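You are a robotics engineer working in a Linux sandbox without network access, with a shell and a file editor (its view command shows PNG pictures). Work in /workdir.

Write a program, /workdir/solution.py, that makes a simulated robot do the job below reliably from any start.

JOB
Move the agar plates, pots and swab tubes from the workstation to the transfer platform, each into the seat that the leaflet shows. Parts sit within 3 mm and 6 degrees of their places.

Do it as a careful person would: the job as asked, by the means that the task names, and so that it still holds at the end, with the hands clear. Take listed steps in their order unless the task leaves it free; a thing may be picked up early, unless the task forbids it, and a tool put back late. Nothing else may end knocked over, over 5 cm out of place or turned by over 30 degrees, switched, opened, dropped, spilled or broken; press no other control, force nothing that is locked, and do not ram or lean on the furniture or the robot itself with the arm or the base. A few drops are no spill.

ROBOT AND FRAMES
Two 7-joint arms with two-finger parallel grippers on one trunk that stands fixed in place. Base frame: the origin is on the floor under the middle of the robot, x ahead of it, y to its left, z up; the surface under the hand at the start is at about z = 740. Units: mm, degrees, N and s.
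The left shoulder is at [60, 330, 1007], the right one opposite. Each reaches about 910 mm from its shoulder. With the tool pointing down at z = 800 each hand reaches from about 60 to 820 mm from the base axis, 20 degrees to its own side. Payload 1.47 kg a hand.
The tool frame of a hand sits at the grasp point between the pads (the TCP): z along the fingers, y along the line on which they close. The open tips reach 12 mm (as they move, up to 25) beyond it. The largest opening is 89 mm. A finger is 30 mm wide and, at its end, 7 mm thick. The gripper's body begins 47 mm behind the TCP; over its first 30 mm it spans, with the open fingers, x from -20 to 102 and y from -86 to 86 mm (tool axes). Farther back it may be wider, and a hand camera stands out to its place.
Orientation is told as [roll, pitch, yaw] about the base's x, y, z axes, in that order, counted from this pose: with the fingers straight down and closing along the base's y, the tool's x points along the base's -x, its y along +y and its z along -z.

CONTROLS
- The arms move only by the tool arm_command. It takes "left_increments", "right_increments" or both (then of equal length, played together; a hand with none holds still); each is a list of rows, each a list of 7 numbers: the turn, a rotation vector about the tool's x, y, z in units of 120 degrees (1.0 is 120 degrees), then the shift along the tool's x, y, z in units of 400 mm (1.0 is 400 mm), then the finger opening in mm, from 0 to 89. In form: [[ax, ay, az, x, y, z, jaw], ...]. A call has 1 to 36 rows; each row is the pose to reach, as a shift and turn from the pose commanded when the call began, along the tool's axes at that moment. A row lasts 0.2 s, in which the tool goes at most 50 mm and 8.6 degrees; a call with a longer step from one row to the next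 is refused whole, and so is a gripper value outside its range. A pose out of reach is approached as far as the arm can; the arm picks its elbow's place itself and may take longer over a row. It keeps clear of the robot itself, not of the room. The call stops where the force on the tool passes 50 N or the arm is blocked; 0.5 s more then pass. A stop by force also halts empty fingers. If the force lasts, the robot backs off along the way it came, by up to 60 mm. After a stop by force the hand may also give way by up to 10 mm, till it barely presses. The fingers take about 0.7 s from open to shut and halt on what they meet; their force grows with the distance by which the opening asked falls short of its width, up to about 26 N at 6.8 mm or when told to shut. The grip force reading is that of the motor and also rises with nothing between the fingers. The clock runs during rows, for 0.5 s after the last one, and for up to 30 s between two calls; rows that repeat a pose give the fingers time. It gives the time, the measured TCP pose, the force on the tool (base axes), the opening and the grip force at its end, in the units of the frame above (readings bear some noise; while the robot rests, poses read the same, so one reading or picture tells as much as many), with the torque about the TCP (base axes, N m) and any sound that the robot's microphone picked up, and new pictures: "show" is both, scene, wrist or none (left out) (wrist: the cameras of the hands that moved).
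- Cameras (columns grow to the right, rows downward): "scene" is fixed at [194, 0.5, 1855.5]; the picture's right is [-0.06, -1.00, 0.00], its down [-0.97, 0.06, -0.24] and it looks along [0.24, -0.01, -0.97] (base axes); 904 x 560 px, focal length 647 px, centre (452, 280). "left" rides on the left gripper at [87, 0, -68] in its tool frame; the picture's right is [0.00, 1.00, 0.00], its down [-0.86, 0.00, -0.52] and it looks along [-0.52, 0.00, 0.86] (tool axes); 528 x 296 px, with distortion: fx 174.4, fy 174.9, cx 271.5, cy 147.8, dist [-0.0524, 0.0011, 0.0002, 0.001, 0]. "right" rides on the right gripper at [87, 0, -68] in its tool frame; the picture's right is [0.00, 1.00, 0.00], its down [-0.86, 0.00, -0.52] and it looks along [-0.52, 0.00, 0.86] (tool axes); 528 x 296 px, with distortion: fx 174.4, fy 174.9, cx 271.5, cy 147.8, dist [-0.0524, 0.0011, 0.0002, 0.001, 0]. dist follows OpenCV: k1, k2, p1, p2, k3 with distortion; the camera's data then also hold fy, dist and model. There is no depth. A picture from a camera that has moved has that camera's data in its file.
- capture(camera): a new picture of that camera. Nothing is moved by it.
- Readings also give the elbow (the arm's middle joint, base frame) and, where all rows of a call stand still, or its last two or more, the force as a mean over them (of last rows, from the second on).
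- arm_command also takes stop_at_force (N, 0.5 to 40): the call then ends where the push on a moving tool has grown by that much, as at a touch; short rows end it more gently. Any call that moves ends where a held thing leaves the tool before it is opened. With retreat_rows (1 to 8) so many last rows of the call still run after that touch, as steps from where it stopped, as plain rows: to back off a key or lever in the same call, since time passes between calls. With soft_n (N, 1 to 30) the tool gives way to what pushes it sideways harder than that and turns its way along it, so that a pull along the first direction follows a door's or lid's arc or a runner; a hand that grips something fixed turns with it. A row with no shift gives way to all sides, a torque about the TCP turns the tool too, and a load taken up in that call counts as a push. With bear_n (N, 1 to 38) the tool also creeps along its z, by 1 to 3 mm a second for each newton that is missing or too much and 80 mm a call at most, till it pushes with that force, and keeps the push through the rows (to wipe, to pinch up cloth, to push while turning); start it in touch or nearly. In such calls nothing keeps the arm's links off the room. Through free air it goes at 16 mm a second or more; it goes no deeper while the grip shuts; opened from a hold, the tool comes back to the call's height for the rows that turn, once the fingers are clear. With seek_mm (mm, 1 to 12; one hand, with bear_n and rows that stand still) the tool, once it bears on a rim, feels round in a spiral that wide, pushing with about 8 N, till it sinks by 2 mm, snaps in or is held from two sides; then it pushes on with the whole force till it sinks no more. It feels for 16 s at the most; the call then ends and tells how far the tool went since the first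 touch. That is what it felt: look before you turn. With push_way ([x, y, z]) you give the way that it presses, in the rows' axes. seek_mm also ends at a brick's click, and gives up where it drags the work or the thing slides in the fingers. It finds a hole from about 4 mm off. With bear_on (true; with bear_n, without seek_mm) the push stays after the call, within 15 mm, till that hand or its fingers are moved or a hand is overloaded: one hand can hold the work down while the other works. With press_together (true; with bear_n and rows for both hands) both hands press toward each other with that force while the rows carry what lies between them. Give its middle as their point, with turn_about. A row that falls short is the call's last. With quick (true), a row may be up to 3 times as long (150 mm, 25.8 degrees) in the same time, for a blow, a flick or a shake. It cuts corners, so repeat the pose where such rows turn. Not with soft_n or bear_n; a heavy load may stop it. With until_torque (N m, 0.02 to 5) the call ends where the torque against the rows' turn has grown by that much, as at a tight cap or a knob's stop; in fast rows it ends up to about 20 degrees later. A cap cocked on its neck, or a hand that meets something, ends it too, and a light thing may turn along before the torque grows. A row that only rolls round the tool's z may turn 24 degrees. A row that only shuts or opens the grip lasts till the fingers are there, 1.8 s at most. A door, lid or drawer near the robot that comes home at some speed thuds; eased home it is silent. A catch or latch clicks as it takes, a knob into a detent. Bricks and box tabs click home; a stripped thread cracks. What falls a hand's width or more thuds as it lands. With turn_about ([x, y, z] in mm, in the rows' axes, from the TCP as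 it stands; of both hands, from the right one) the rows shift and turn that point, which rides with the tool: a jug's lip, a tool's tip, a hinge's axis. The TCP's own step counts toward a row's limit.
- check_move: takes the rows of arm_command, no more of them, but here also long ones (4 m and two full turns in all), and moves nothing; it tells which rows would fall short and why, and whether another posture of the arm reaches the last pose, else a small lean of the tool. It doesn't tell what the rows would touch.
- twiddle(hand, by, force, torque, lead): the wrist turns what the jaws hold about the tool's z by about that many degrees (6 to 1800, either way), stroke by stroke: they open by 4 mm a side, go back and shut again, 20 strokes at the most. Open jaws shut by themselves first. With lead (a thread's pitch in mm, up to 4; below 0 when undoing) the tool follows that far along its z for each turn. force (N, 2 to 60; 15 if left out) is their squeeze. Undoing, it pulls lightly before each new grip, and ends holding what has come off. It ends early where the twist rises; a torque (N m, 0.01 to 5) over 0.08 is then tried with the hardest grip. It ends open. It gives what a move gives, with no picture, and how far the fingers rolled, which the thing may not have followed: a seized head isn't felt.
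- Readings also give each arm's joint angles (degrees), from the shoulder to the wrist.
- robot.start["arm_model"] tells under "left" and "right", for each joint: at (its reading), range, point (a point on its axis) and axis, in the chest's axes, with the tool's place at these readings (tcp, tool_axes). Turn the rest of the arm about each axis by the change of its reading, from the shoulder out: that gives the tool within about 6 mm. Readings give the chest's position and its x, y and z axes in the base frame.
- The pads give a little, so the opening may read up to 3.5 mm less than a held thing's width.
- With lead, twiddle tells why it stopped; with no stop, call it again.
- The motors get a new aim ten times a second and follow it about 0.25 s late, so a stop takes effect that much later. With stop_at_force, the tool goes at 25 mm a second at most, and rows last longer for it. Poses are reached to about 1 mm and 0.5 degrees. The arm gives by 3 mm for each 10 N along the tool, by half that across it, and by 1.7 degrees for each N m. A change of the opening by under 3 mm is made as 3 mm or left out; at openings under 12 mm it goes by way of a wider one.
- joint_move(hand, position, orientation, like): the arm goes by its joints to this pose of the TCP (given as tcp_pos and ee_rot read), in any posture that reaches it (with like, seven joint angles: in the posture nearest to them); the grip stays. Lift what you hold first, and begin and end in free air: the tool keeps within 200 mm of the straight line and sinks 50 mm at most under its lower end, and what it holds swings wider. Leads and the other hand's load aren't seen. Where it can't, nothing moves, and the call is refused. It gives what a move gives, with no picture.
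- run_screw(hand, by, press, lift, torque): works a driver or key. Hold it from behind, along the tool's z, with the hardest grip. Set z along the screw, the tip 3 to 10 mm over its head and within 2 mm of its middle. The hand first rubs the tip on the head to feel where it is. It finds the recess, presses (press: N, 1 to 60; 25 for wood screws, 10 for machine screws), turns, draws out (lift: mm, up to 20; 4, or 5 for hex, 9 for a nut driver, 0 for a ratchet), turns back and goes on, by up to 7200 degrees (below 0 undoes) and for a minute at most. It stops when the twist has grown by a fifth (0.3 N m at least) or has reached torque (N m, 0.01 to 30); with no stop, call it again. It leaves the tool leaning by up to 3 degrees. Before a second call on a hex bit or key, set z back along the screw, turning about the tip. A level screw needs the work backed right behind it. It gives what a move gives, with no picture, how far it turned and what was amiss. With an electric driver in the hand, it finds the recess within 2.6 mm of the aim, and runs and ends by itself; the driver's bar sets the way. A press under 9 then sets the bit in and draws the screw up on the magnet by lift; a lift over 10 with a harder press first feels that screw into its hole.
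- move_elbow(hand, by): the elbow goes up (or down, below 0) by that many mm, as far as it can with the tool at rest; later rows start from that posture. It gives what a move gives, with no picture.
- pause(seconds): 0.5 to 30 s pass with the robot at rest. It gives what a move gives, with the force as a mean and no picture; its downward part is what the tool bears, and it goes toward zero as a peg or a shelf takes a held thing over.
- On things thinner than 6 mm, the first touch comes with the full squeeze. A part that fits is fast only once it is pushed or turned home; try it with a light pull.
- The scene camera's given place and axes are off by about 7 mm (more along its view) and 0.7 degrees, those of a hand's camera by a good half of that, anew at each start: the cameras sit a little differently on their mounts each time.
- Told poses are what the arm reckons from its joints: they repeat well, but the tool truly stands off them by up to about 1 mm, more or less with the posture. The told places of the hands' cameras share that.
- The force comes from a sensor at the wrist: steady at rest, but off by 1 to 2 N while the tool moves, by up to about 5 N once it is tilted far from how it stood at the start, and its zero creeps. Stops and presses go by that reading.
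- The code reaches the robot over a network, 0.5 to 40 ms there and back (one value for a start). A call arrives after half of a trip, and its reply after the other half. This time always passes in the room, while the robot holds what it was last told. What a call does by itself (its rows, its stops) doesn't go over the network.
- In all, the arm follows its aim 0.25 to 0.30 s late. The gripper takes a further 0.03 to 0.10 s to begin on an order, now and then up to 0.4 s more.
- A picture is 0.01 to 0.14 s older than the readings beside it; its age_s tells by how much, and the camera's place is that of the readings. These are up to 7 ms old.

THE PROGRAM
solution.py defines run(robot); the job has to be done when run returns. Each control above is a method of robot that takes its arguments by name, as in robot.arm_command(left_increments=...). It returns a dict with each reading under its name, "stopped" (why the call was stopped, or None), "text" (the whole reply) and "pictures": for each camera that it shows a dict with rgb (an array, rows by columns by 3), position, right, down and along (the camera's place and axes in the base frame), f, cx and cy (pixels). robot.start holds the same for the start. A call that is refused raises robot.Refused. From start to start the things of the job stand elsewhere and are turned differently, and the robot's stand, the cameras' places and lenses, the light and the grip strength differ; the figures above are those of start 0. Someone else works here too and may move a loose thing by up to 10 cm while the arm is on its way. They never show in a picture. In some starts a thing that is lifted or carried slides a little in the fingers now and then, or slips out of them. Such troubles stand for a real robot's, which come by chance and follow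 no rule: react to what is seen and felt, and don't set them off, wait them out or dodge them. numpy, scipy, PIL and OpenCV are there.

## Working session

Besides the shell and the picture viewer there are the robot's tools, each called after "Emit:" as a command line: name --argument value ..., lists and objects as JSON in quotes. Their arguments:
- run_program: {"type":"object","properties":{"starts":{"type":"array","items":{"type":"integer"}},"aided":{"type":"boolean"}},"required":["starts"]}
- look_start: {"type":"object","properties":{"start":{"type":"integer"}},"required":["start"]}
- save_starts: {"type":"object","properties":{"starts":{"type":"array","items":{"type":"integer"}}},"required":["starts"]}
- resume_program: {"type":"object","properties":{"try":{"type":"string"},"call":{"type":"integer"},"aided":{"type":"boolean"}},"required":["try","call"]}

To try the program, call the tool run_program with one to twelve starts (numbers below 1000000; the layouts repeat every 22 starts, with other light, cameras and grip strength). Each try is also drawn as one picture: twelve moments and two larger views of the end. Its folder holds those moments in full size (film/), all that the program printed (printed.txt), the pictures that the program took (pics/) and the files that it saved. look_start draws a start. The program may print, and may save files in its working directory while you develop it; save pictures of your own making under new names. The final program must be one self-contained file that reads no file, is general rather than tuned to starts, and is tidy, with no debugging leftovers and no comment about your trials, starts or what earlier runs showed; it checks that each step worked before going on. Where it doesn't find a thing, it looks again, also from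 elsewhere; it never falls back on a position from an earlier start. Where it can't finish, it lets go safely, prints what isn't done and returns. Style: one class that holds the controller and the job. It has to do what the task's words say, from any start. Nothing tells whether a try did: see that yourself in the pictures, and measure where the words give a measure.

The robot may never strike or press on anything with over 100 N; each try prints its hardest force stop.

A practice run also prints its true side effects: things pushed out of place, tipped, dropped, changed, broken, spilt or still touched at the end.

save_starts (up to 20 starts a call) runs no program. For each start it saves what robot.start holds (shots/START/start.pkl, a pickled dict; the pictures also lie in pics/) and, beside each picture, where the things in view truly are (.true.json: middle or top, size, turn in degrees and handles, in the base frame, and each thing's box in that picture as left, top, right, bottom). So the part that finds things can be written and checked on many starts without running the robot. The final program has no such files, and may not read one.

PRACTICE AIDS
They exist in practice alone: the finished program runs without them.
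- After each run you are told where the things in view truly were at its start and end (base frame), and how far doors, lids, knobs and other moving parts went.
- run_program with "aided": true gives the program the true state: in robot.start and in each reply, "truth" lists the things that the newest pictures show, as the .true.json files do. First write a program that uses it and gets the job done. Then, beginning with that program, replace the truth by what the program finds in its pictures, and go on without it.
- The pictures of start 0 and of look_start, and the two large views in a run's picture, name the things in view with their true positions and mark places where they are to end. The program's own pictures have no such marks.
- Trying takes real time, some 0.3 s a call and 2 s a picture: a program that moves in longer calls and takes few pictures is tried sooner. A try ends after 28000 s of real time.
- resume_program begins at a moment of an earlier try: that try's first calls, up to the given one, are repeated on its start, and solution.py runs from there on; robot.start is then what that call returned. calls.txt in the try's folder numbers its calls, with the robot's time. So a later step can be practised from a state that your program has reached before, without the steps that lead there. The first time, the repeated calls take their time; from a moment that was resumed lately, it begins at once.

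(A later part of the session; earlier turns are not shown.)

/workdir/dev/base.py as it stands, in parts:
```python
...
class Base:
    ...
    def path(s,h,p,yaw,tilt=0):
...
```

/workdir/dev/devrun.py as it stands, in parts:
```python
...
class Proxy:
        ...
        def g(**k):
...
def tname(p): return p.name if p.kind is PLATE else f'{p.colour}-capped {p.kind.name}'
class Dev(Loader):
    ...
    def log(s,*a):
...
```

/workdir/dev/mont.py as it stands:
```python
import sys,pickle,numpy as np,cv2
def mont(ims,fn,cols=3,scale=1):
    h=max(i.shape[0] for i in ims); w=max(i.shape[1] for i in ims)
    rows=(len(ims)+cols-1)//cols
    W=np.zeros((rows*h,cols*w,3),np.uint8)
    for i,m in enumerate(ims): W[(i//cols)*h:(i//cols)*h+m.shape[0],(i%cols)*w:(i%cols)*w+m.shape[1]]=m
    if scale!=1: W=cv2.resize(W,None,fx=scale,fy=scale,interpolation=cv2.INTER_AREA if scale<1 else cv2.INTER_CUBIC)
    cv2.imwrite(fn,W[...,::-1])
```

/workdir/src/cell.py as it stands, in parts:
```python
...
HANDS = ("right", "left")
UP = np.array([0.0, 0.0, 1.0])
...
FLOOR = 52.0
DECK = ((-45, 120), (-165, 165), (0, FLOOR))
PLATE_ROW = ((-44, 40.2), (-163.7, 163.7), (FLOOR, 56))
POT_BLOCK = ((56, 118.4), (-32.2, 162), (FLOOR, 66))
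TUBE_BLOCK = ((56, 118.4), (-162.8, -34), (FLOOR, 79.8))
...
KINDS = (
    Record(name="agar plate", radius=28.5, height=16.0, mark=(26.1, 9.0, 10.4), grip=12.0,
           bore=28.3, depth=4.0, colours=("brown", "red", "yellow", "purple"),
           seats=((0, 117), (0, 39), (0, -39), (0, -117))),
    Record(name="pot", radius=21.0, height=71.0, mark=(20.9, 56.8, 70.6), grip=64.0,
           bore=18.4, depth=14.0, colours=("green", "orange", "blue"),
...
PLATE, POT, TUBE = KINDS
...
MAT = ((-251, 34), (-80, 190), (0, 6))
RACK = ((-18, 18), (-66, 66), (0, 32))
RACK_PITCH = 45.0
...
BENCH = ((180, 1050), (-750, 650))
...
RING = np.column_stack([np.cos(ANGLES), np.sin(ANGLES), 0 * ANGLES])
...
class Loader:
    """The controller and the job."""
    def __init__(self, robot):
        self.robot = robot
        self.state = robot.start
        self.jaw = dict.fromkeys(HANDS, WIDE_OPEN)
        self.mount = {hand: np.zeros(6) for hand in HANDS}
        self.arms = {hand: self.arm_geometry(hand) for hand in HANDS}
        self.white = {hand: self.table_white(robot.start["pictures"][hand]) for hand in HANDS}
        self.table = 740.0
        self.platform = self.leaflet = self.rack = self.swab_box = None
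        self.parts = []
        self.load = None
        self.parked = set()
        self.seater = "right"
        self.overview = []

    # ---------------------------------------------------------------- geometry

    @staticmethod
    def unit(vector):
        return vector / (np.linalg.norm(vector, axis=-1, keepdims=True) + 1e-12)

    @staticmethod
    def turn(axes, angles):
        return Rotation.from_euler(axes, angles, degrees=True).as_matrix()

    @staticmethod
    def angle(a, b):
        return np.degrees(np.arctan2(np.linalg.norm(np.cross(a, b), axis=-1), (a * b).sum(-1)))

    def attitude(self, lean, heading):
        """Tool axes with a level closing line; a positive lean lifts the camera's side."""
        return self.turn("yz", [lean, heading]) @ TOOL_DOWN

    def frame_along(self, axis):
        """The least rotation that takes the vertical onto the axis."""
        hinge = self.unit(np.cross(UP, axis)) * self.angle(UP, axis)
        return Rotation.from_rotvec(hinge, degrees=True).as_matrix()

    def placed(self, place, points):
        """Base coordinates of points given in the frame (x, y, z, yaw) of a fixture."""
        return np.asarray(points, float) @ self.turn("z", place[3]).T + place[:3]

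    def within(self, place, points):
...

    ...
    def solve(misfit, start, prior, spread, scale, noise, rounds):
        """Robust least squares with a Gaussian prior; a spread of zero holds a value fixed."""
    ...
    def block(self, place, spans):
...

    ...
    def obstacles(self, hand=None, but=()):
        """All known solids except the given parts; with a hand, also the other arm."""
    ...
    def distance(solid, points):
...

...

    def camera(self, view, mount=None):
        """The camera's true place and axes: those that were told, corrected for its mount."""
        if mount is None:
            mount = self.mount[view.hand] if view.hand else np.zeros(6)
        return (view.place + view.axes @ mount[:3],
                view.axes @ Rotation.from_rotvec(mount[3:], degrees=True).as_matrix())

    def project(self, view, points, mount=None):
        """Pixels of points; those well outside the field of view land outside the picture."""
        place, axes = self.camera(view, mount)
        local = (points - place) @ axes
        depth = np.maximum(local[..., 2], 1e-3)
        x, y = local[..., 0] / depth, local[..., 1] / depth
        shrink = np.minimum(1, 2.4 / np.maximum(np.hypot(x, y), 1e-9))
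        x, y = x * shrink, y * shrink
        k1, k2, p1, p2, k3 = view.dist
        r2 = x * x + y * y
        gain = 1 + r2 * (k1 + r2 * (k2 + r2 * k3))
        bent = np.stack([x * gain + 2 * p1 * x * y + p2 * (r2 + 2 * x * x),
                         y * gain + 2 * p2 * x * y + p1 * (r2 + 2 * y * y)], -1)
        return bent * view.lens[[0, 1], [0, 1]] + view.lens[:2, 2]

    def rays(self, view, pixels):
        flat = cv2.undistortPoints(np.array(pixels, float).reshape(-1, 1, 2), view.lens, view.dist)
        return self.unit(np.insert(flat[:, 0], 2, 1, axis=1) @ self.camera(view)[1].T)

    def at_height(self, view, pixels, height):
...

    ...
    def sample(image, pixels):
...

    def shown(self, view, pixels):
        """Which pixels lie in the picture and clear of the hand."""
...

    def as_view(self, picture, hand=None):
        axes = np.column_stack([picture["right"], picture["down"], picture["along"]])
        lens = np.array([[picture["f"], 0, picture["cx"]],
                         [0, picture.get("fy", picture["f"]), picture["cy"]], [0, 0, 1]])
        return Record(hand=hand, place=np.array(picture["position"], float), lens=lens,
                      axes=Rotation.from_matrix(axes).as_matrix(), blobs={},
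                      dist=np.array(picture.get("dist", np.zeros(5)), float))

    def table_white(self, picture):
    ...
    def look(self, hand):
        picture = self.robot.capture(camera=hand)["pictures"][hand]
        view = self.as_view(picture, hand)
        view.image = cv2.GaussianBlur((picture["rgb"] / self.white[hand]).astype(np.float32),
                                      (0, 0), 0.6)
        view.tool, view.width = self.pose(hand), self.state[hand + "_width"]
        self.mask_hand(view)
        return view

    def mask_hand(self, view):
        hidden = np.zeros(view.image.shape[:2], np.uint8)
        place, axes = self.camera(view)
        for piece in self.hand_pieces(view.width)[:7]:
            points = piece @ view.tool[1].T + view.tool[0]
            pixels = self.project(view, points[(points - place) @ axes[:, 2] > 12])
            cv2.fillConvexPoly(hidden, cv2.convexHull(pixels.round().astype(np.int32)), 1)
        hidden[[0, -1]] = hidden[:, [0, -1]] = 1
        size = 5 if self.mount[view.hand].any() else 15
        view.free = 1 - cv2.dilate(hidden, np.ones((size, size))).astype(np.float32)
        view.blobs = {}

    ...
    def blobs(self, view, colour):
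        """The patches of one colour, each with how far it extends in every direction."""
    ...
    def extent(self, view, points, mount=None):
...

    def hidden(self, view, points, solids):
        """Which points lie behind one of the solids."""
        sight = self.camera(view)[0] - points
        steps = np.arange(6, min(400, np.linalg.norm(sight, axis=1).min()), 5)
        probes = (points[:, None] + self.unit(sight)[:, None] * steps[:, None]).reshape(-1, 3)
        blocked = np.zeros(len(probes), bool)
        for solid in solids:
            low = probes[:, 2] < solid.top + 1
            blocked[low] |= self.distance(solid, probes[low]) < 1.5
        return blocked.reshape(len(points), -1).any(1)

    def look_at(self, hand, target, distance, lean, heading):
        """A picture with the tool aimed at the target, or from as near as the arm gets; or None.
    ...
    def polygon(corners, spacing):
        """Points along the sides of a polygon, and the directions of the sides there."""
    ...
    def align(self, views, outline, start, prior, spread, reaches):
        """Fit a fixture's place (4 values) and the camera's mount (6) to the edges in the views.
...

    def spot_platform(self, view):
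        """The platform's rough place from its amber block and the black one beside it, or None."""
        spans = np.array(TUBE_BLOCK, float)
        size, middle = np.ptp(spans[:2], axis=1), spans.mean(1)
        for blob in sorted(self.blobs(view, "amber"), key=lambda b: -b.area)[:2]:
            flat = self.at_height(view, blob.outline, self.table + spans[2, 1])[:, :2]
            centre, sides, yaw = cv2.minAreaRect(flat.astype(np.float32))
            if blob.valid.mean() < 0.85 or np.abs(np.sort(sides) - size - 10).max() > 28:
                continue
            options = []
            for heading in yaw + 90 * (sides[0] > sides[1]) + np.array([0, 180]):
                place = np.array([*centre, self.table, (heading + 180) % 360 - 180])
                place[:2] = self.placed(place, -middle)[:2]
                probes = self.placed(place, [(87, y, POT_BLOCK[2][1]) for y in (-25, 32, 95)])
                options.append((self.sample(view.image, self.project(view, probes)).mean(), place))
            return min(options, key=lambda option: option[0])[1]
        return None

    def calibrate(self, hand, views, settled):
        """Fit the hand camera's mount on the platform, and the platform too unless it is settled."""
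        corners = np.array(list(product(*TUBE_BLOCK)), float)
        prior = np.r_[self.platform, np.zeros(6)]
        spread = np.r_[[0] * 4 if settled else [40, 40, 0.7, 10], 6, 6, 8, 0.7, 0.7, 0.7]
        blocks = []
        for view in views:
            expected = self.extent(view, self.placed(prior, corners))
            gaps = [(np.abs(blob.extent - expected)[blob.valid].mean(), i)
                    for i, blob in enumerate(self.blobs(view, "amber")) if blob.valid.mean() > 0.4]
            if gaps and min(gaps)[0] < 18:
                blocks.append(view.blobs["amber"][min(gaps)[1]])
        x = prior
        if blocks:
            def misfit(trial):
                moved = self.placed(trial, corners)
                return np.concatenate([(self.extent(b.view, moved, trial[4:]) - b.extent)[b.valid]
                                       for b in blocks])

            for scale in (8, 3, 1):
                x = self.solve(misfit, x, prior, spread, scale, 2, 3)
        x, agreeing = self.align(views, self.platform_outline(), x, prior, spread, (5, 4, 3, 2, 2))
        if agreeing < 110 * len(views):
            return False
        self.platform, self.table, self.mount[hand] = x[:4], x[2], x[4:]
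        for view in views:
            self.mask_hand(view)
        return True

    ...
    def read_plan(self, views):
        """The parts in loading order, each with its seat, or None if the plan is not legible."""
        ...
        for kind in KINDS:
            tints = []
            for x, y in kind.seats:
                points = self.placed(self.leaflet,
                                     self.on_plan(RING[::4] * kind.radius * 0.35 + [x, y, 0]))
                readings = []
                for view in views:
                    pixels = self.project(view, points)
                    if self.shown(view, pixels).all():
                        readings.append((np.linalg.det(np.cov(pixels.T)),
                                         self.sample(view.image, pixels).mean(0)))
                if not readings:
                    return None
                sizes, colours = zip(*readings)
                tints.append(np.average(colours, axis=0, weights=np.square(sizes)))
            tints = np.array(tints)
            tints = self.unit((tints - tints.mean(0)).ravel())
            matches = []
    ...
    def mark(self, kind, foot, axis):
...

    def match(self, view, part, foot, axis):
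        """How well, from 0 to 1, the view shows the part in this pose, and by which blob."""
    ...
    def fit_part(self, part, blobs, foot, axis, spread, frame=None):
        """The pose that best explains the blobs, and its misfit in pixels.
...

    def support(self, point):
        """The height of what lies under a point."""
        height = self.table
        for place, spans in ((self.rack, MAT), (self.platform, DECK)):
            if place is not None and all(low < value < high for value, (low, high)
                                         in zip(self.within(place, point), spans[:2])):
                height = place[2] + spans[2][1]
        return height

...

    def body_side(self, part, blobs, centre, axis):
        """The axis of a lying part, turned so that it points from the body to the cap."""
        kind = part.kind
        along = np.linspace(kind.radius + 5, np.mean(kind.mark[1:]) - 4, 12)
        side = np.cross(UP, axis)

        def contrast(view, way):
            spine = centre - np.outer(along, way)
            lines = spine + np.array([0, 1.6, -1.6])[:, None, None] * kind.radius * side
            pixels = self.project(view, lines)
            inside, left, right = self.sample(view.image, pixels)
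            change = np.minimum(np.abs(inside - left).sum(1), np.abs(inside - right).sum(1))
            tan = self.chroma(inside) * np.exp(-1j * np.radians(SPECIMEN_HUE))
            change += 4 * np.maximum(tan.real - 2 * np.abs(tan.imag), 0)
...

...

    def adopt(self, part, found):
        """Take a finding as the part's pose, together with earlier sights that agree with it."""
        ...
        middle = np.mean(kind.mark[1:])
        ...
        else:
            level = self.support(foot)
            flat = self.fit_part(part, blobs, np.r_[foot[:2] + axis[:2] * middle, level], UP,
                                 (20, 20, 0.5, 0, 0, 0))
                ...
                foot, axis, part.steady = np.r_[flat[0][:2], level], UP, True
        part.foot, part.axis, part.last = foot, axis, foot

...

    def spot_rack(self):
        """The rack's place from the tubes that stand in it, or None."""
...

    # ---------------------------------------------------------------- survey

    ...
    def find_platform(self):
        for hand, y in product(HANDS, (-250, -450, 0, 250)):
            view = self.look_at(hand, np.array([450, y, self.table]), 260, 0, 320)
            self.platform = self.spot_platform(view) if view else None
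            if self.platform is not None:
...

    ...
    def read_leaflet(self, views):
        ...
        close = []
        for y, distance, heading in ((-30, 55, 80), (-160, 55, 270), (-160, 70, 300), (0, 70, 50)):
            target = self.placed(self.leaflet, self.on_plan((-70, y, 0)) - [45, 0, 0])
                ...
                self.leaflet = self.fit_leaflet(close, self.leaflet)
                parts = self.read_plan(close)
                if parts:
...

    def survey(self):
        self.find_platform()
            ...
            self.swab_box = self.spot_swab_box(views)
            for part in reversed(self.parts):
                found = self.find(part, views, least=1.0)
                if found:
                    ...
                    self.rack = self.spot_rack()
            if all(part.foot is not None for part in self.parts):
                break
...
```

View /workdir/v/m.png

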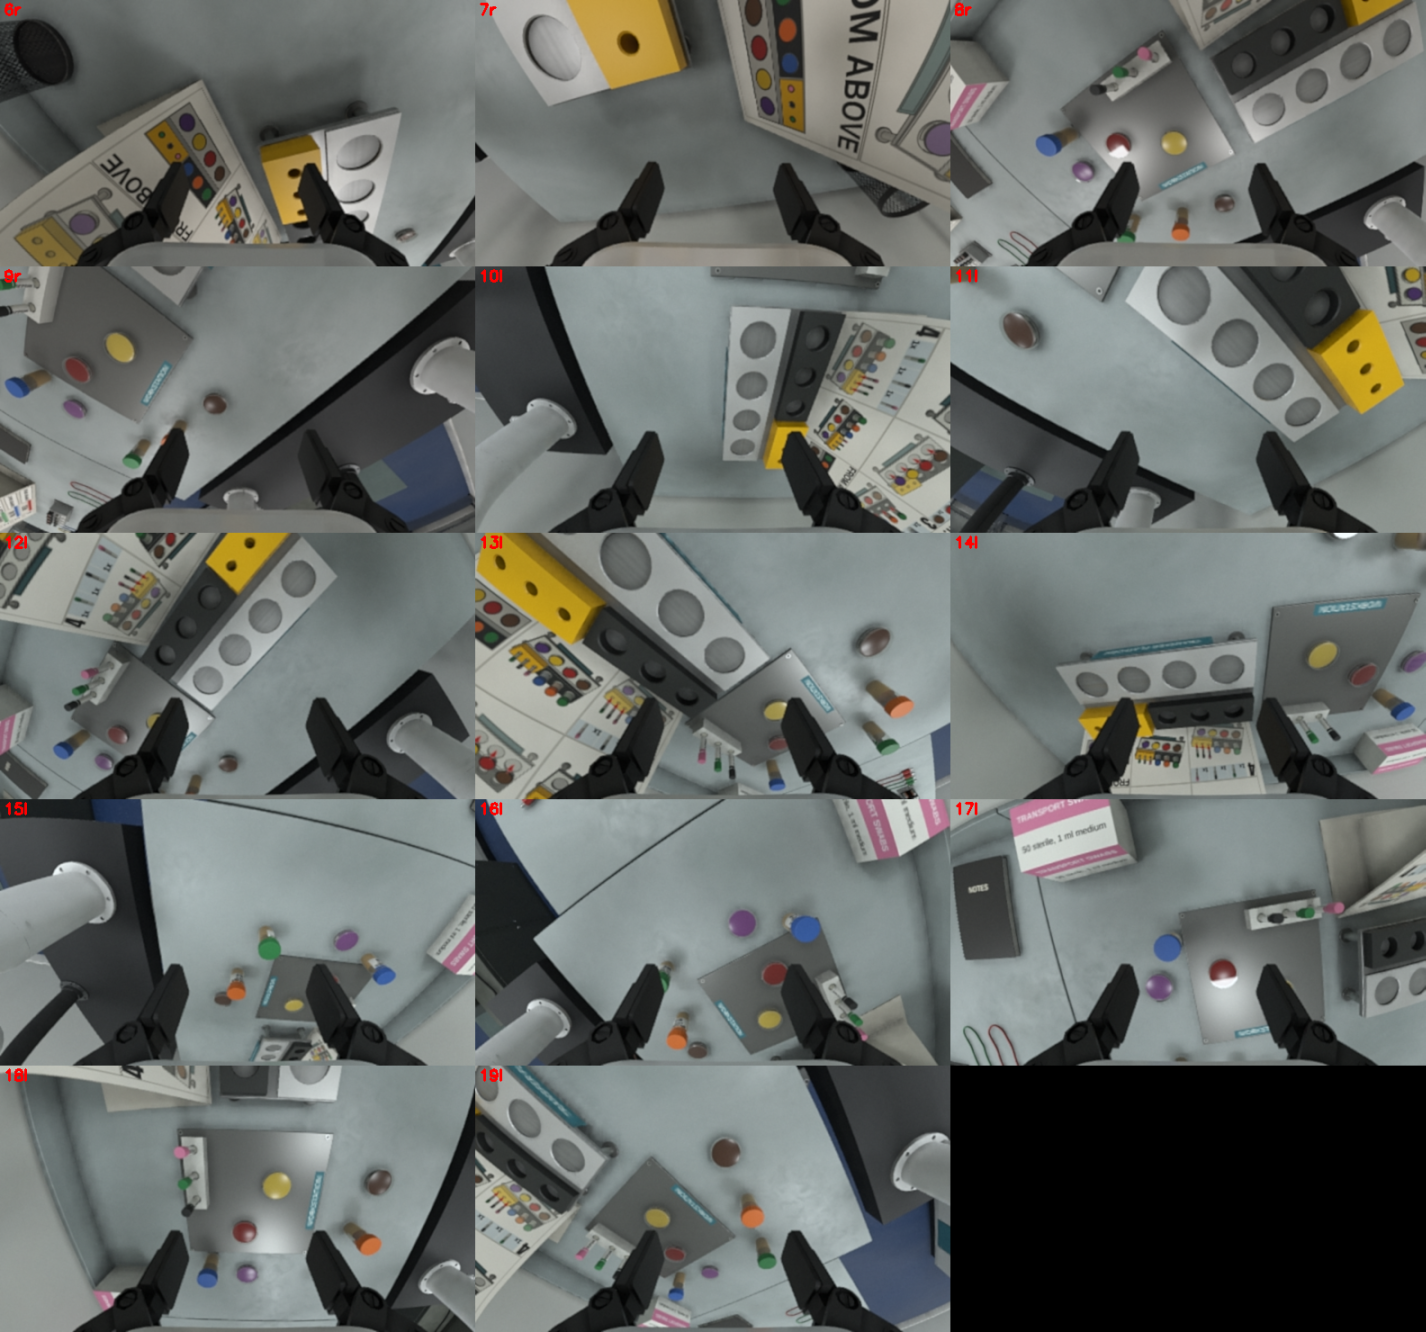

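```bash
cd /workdir && python - <<'E'
import pickle,sys
sys.path.insert(0,'dev')
from mont import mont
L=pickle.load(open('runs/009_start6/log.pkl','rb')); M=pickle.load(open('runs/009_start2/log.pkl','rb'))
mont([s['pic']['rgb'] for s in L['shots'][:3]+M['shots'][:6]],'v/m2.png',3)
E
```

```text
(no output)
```

View /workdir/v/m2.png

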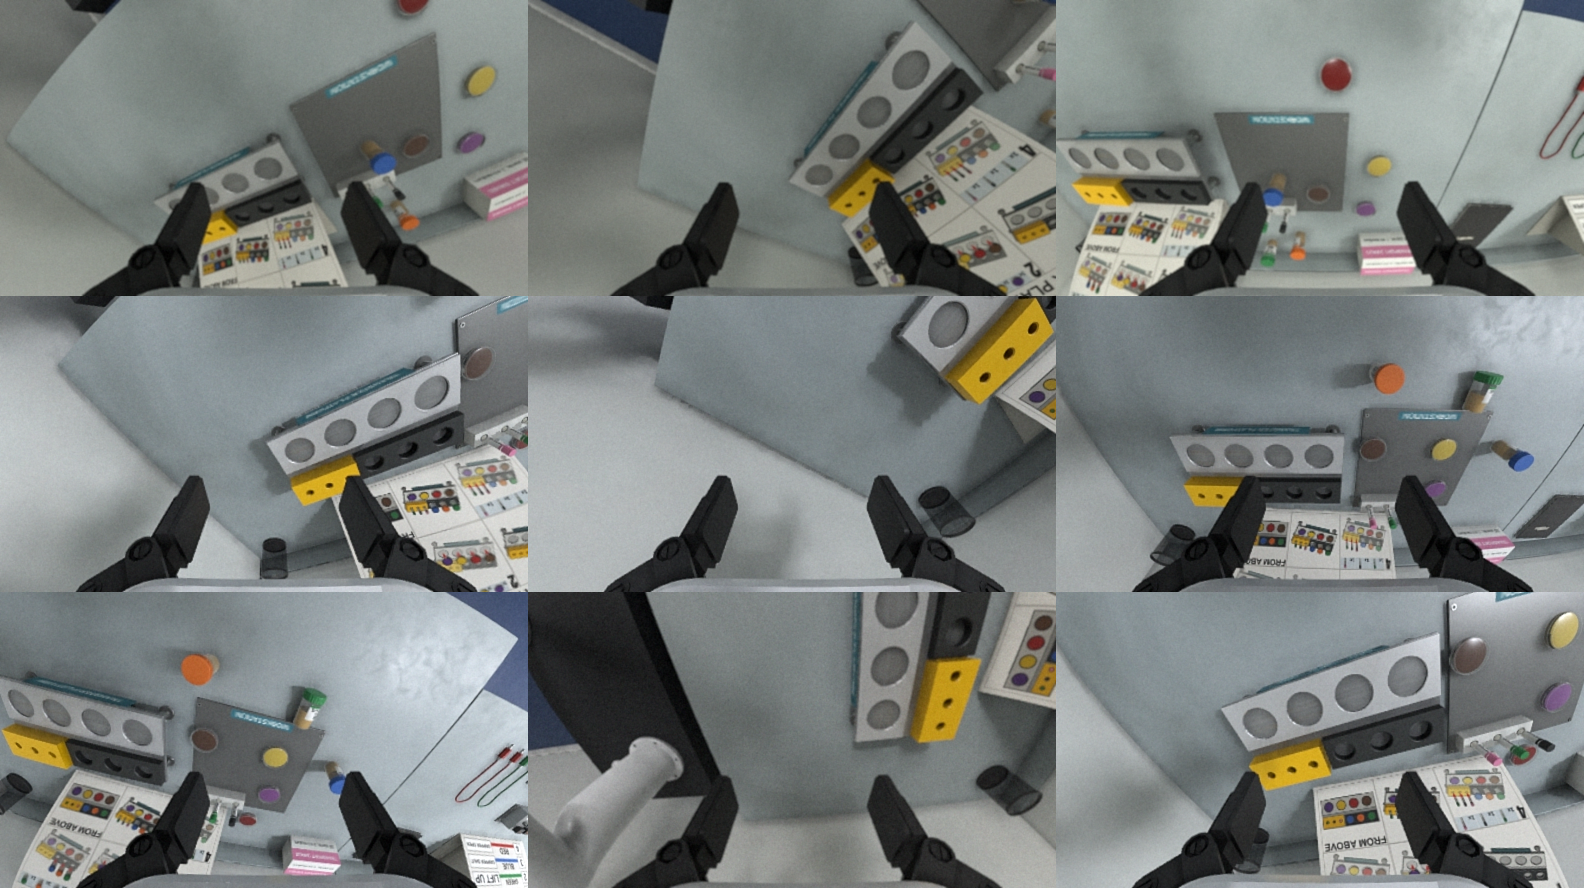

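```bash
cd /workdir && python - <<'E'
s=open('src/cell.py').read()
def rep(a,b):
    global s
    assert s.count(a)==1,(s.count(a),a)
    s=s.replace(a,b)
def between(a,b,new):
    global s
    i=s.index(a); j=s.index(b,i)
    s=s[:i]+new+s[j:]
between('    def frame_along','    def placed','''    @staticmethod
    def frame_along(axis):
        """The least rotation that takes the vertical onto the axis."""
        x, y, z = axis
        k = 1 / (1 + z)
        return np.array([[1 - k * x * x, -k * x * y, x], [-k * x * y, 1 - k * y * y, y], [-x, -y, z]])

''')
between('    def camera(self','    def project','''    def camera(self, view, mount=None):
        """The camera's true place and axes: those that were told, corrected for its mount."""
        if mount is None:
            return view.camera
        return (view.place + view.axes @ mount[:3],
                view.axes @ Rotation.from_rotvec(mount[3:], degrees=True).as_matrix())

''')
rep('''        return Record(hand=hand, place=np.array(picture["position"], float), lens=lens,
                      axes=Rotation.from_matrix(axes).as_matrix(), blobs={},
                      dist=np.array(picture.get("dist", np.zeros(5)), float))
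''','''        place, axes = np.array(picture["position"], float), Rotation.from_matrix(axes).as_matrix()
        return Record(hand=hand, place=place, axes=axes, camera=(place, axes), lens=lens,
                      dist=np.array(picture.get("dist", np.zeros(5)), float))
''')
rep('''    def mask_hand(self, view):
        hidden = np.zeros(view.image.shape[:2], np.uint8)
        place, axes = self.camera(view)
''','''    def prepare(self, view):
        """Apply the camera's mount to a view and mask the hand in it."""
        hidden = np.zeros(view.image.shape[:2], np.uint8)
        place, axes = view.camera = self.camera(view, self.mount[view.hand])
''')
s=s.replace('self.mask_hand(','self.prepare(')
s=s.replace('self.camera(view)[','view.camera[')
between('    def spot_platform','    def calibrate','''    def spot_platform(self, view):
        """The platform's rough place from its amber block and what lies beside it, or None."""
        spans = np.array(TUBE_BLOCK, float)
        corners, middle = np.array(list(product(*spans))), spans.mean(1)
        dark = [(87, y, POT_BLOCK[2][1]) for y in (-25, 32, 95)]
        light = [(x, y, PLATE_ROW[2][1]) for x in (-30, 30) for y in (-78, 0, 78)]
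        options = []
        for blob, yaw in product(self.blobs(view, "amber"), range(-180, 180, 6)):
            if blob.valid.mean() < 0.55 or blob.area < 300:
                continue
            centre = self.at_height(view, blob.middle, self.table + middle[2])[0]
            place = np.r_[centre - self.turn("z", yaw) @ middle, yaw]
            expected = self.extent(view, self.placed(place, corners))
            shift, _, misfit = self.compare(blob, expected)
            place[:3] += self.at_height(view, blob.middle + shift, centre[2])[0] - centre
            low, high = (np.median(self.sample(view.image, self.project(view, self.placed(place, p))))
                         for p in (dark, light))
            if misfit < 0.16 * expected.mean() and low < 0.7 * high:
                options.append((misfit / expected.mean(), place))
        return min(options, key=lambda option: option[0])[1] if options else None

''')
rep('''    def hidden(self''','''    @staticmethod
    def compare(blob, expected):
        """How far a blob is shifted from expected extents, how much larger, and how far off in all."""
        design = np.column_stack([RING[:, :2], np.ones(len(RING))])[blob.valid]
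        gaps = (blob.extent - expected)[blob.valid]
        *shift, growth = np.linalg.solve(design.T @ design + np.diag([0.01, 0.01, 2]), design.T @ gaps)
        return np.array(shift), growth, np.abs(gaps - design[:, :2] @ shift).mean()

    def hidden(self''')
rep('''                    if self.shown(view, pixels).all():
''','''                    if (self.shown(view, pixels).all()
                            and not self.hidden(view, points, platform).any()):
''')
rep('''        parts = []
        for kind in KINDS:
            tints = []''','''        parts, platform = [], [self.block(self.platform, spans) for spans in (DECK, TUBE_BLOCK)]
        for kind in KINDS:
            tints = []''')
between('    def support(self','    def body_side','''    def support(self, points):
        """The height of what lies under points."""
        heights = np.full(np.shape(points)[:-1], self.table)
        fixtures = [(self.rack, MAT)] if self.rack is not None else []
        fixtures += [(self.platform, spans) for spans in (DECK, PLATE_ROW, POT_BLOCK, TUBE_BLOCK)]
        for place, spans in fixtures:
            local, (low, high) = self.within(place, points)[..., :2], np.transpose(spans)
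            heights[((local > low[:2]) & (local < high[:2])).all(-1)] = place[2] + high[2]
        for kind in KINDS:
            gaps = np.linalg.norm(local[..., None, :] - np.array(kind.seats), axis=-1).min(-1)
            heights[gaps < kind.bore] = self.table + FLOOR
        return heights

    def guesses(self, part, blob, near):
        """The resting poses in which the part could be that blob."""
        kind, view = part.kind, blob.view
        middle = np.mean(kind.mark[1:])
        rests = [(middle, [UP])] + [(kind.radius, RING[:16:2])] * (kind is not PLATE)
        for level, (height, axes) in product(self.table + np.array([3, FLOOR + 3, FLOOR + 21]), rests):
            centre = self.at_height(view, blob.middle, level + height)[0]
            if (not all(low < value < high for value, (low, high) in zip(centre, BENCH))
                    or (near is not None and np.linalg.norm((centre - near)[:2]) > 170)
                    or abs(self.support(centre) - level) > 9):
                continue
            options = []
            for axis in axes:
                expected = self.extent(view, self.mark(kind, centre - axis * middle, axis))
                shift, growth, misfit = self.compare(blob, expected)
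                if max(abs(growth), misfit) < 0.6 + 0.25 * expected.mean():
                    options.append((misfit, self.project(view, centre) + shift, axis))
            for _, pixel, axis in sorted(options, key=lambda option: option[0])[:1]:
                yield self.at_height(view, pixel, level + height)[0], axis

    def find(self, part, views, near=None, least=0.45):
        """The part's likeliest pose in the views, with the blobs that show it, or None."""
        middle = np.mean(part.kind.mark[1:])
        fixtures = self.obstacles(but=[other.name for other in self.parts if not other.seated])
        solids = self.obstacles(but=[part.name])
        if part.seated:
            fixtures = solids
        poses = [] if part.foot is None else [(part.foot + part.axis * middle, part.axis)]
        for view in views:
            for blob in self.blobs(view, part.colour):
                for centre, axis in self.guesses(part, blob, near) if blob.valid.mean() > 0.4 else ():
                    if (all(np.linalg.norm(centre - known) > 2 or axis @ way < 0.95
                            for known, way in poses)
                            and min(self.distance(solid, centre[None])[0] for solid in solids) > 1
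                            and not self.hidden(view, centre[None], fixtures)[0]):
                        poses.append((centre, axis))

        def weigh(foot, axis):
            matches = [self.match(view, part, foot, axis) for view in views]
            return Record(foot=foot, axis=axis, blobs=[blob for merit, blob in matches if merit > 0.1],
                          merit=sum(merit for merit, _ in matches) * (1 if axis[2] > 0.7 else 0.9))

        best = None
        rough = sorted((weigh(centre - axis * middle, axis) for centre, axis in poses),
                       key=lambda guess: -guess.merit)
        for guess in [g for g in rough if g.axis[2] > 0.7][:2] + [g for g in rough if g.axis[2] <= 0.7][:2]:
            if guess.blobs and guess.merit > 0.5 * rough[0].merit:
                spread = (20, 20, 4, 5, 5, 0) if guess.axis[2] > 0.7 else (20, 20, 3, 0, 0, 15)
                guess = weigh(*self.fit_part(part, guess.blobs, guess.foot, guess.axis, spread)[:2])
                if guess.blobs and guess.merit > (best.merit if best else least):
                    best = guess
        return best

''')
between('            level = self.support(foot)\n','        part.foot, part.axis, part.last = foot','''            base = np.r_[foot[:2] + axis[:2] * middle, 0]
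            level = base[2] = self.support(base)
            flat = self.fit_part(part, blobs, base, UP, (20, 20, 0.5, 0, 0, 0))
            foot, axis, misfit = self.fit_part(part, blobs, flat[0], UP, (20, 20, 4, 6, 6, 0))
            inner, outer = (self.support(base + RING * reach) for reach in (5, 0.95 * kind.bore))
            on_edge = inner.min() < level or outer.max() > level
            askew = self.angle(axis, UP) > 10 or abs(foot[2] - level) > 4.5
            if not on_edge and not (askew and flat[2] > misfit + 0.3):
                foot, axis, part.steady = np.r_[flat[0][:2], level], UP, True
''')
between('    def spot_rack','    # ---------------------------------------------------------------- survey','''    def spot_rack(self, views):
        """The rack's place from the tubes that stand in it and the edges of its mat, or None."""
        feet = [part.foot for part in self.parts
                if part.kind is TUBE and part.foot is not None and part.axis[2] > 0.9]
        if not feet:
            return None
        curves = [self.polygon([(x0, y0, z), (x0, y1, z), (x1, y1, z), (x1, y0, z)], 8)
                  for (x0, x1), (y0, y1), (_, z) in (MAT, RACK)]
        outline = [np.vstack(column) for column in zip(*curves)]
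        middle = np.median(feet, axis=0)
        fits = []
        for shift in (0, -0.5, 0.5, -1, 1) if len(feet) < len(TUBE.seats) else (0,):
            start = np.r_[middle[0], middle[1] + shift * RACK_PITCH, self.table, self.platform[3],
                          self.mount[views[0].hand]]
            fits.append(self.align(views, outline, start, start, [6, 6, 0, 4] + [0] * 6, (4, 3, 2)))
        return max(fits, key=lambda fit: fit[1])[0][:4]

''')
rep('''        for hand, y in product(HANDS, (-250, -450, 0, 250)):
            view = self.look_at(hand, np.array([450, y, self.table]), 260, 0, 320)
''','''        for hand, y in product(HANDS, (-230, -30, -380, 200)):
            view = self.look_at(hand, np.array([570, y, self.table]), 270, -15, 330)
''')
rep("((-30, 55, 80), (-160, 55, 270), (-160, 70, 300), (0, 70, 50))","((-130, 55, 270), (60, 55, 80), (-160, 70, 300), (0, 70, 50))")
rep("parts = self.read_plan(close)","parts = self.read_plan(views + close)")
between('            for part in reversed(self.parts):\n                found = self.find(part, views, least=1.0)','            if all(part.foot is not None','''            self.collect([part for part in self.parts if part.kind is TUBE], views)
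            self.rack = self.spot_rack([view for view in views if view.hand == other])
            self.collect(self.parts, views)
''')
rep('''    def survey(self):''','''    def collect(self, parts, views):
        for part in reversed(parts):
            found = self.find(part, views, least=1.0)
            if found:
                part.sights = []
                self.adopt(part, found)

    def survey(self):''')
open('src/cell.py','w').write(s)
E
cat > dev/off.py <<'E'
import sys,pickle,numpy as np,time
sys.path.insert(0,'/workdir/src'); sys.path.insert(0,'/workdir/dev')
from cell import *
from devrun import tname
np.set_printoptions(suppress=True,linewidth=160)
class R:
    Refused=KeyError
    def capture(s,camera): return {'pictures':{camera:s.pic}}
def load(d):
    L=pickle.load(open(d+'/log.pkl','rb')); r=R(); r.start=L['start']; c=Loader(r); c.L=L
    c.mount=L['mount']; c.platform=L['platform']; c.leaflet=L['leaflet']; c.rack=L['rack']; c.swab_box=L['swab_box']
    if c.platform is not None: c.table=c.platform[2]
    c.parts=[Record(name=f"{colour} {kind.name}", kind=kind, colour=colour, seat=seat,foot=None, axis=UP, steady=False, sights=[], last=None, seated=False,tries=0) for kind in KINDS for colour,seat in zip(kind.colours[::-1],kind.seats[::-1])]
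    return c
def view(c,i):
    s=c.L['shots'][i]; c.robot.pic=s['pic']; c.state=s['st']; v=c.look(s['h']); v.n=i; v.truth=s['truth']; return v
def err(c,p,T):
    t=T.get(tname(p))
    if p.foot is None: return f'{p.name}: MISSING'
    m=p.foot+p.axis*p.kind.height/2
    return f'{p.name}: err {(m-t["centre"]).round(1)} tilt {c.angle(p.axis,UP):.0f}/{t["tilt"]} {"steady" if p.steady else "ASKEW"} {[b.view.n for b in p.sights]}'
E
cat > /tmp/t1.py <<'E'
import sys; sys.path.insert(0,'/workdir/dev')
from off import *
for d,n in (('009_start6',8),('009_start2',6),('009_start0',3)):
    c=load('/workdir/runs/'+d); c.mount={h:np.zeros(6) for h in HANDS}
    for i in range(n):
        p=c.spot_platform(view(c,i)); print(d,i,None if p is None else p.round())
for d in ('009_start2','009_start0'):
    c=load('/workdir/runs/'+d); c.rack=None; t=time.time()
    V=[view(c,i) for i in range(len(c.L['shots']))]
    c.collect([p for p in c.parts if p.kind is TUBE],V); print(time.time()-t)
    c.rack=c.spot_rack([v for v in V if v.hand=='left']); print(c.rack,time.time()-t)
    c.collect(c.parts,V); print(time.time()-t)
    for p in c.parts: print(err(c,p,V[-1].truth))
E
python /tmp/t1.py
```

```text
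009_start6 0 [ 731. -633.  740. -180.]
009_start6 1 [ 556. -431.  740.    0.]
009_start6 2 [ 550. -445.  740.    6.]
009_start6 3 None
009_start6 4 None
009_start6 5 [ 555. -438.  740.    0.]
009_start6 6 [ 556. -458.  740.    0.]
009_start6 7 None
009_start2 0 [ 554. -132.  740.    0.]
009_start2 1 None
009_start2 2 None
009_start2 3 [ 552. -132.  740.    0.]
009_start2 4 [ 557. -135.  740.    0.]
009_start2 5 [ 555. -133.  740.    0.]
009_start0 0 [ 555. -238.  740.    0.]
009_start0 1 [ 730. -433.  740. -180.]
009_start0 2 [ 546. -249.  740.    6.]
7.846330642700195
[729.31470914 151.41158529 739.98681171   0.16558849] 7.922570705413818
20.31310772895813
purple agar plate: err [-1.1  0.9 -0. ] tilt 0/0 steady [12, 5, 21, 20]
yellow agar plate: err [-0.9  1.2 -0. ] tilt 0/0 steady [20, 21, 7, 5]
red agar plate: err [ 0.  2. -0.] tilt 0/0 steady [16, 12, 20, 21]
brown agar plate: err [ 0.2  3.5 -0. ] tilt 0/0 steady [0, 13, 18, 5]
blue pot: err [-1.9  1.5  0.5] tilt 0/0 steady [13, 2, 20, 19]
orange pot: err [-1.  -0.3  0.5] tilt 0/0 steady [3, 22, 17, 15]
green pot: err [ 0.8 -2.3  2.1] tilt 90/86 ASKEW [7, 19, 2, 3]
green swab tube: err [-0.7  1.9  0.5] tilt 0/0 steady [16, 20, 8, 12]
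black swab tube: err [-1.1  0.8  0.5] tilt 0/0 steady [16, 5, 20, 12]
pink swab tube: err [-0.2  1.2  0.5] tilt 0/0 steady [20, 21, 12, 8]
7.123582601547241
[729.20517643  49.77927363 739.7329423   -0.17139018] 7.194220066070557
19.79666543006897
purple agar plate: err [ 0.   0.3 -0.3] tilt 0/0 steady [8, 15, 17, 16]
yellow agar plate: err [-0.3 -0.5 -0.3] tilt 0/0 steady [14, 18, 9, 1]
red agar plate: err [-0.9  0.3 -0.3] tilt 0/0 steady [9, 17, 3, 1]
brown agar plate: err [-0.  -0.1 -0.3] tilt 0/0 steady [18, 13, 19, 11]
blue pot: err [-0.1  0.9  0.2] tilt 0/0 steady [9, 8, 17, 16]
orange pot: err [-0.  -0.3  0.2] tilt 0/0 steady [16, 18, 19, 13]
green pot: err [-0.6  0.1  0.2] tilt 0/0 steady [9, 19, 13, 15]
green swab tube: err [-0.1  0.3  0.2] tilt 0/0 steady [9, 1, 8, 17]
black swab tube: err [-1.  -0.5  0.2] tilt 0/0 steady [0, 14, 17, 1]
pink swab tube: err [0.1 0.1 0.2] tilt 0/0 steady [4, 8, 18, 17]
```

```bash
cd /workdir && cat > /tmp/t2.py <<'E'
import sys; sys.path.insert(0,'/workdir/dev')
from off import *
import cProfile,pstats
c=load('/workdir/runs/009_start0')
V=[view(c,i) for i in range(len(c.L['shots']))]
cProfile.run('c.collect(c.parts,V)','/tmp/prof')
pstats.Stats('/tmp/prof').sort_stats('cumtime').print_stats(14)
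print({k:sum(len(v.blobs.get(k,[])) for v in V) for k in COLOURS})
E
python /tmp/t2.py | cut -c1-150 | tail -24
```

```text
         5240941 function calls in 18.500 seconds

   Ordered by: cumulative time
   List reduced from 215 to 14 due to restriction <14>

   ncalls  tottime  percall  cumtime  percall filename:lineno(function)
        1    0.000    0.000   18.500   18.500 {built-in method builtins.exec}
        1    0.000    0.000   18.500   18.500 <string>:1(<module>)
        1    0.001    0.001   18.500   18.500 /workdir/src/cell.py:1089(collect)
       10    0.061    0.006   17.828    1.783 /workdir/src/cell.py:921(find)
     1778    0.192    0.000    6.794    0.004 /workdir/src/cell.py:901(guesses)
      293    0.013    0.000    4.333    0.015 /workdir/src/cell.py:938(weigh)
     5860    0.824    0.000    4.316    0.001 /workdir/src/cell.py:847(match)
     6060    0.894    0.000    4.291    0.001 /workdir/src/cell.py:557(blobs)
     8611    0.020    0.000    4.145    0.000 {built-in method builtins.sorted}
      281    0.002    0.000    4.124    0.015 /workdir/src/cell.py:944(<genexpr>)
   384089    3.182    0.000    3.182    0.000 {method 'reduce' of 'numpy.ufunc' objects}
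   235568    0.212    0.000    2.783    0.000 {method 'mean' of 'numpy.ndarray' objects}
     5660    0.663    0.000    2.755    0.000 /workdir/src/cell.py:888(support)


{'brown': 137, 'red': 149, 'yellow': 100, 'purple': 38, 'green': 51, 'orange': 141, 'blue': 35, 'pink': 56, 'black': 539, 'amber': 0}
```

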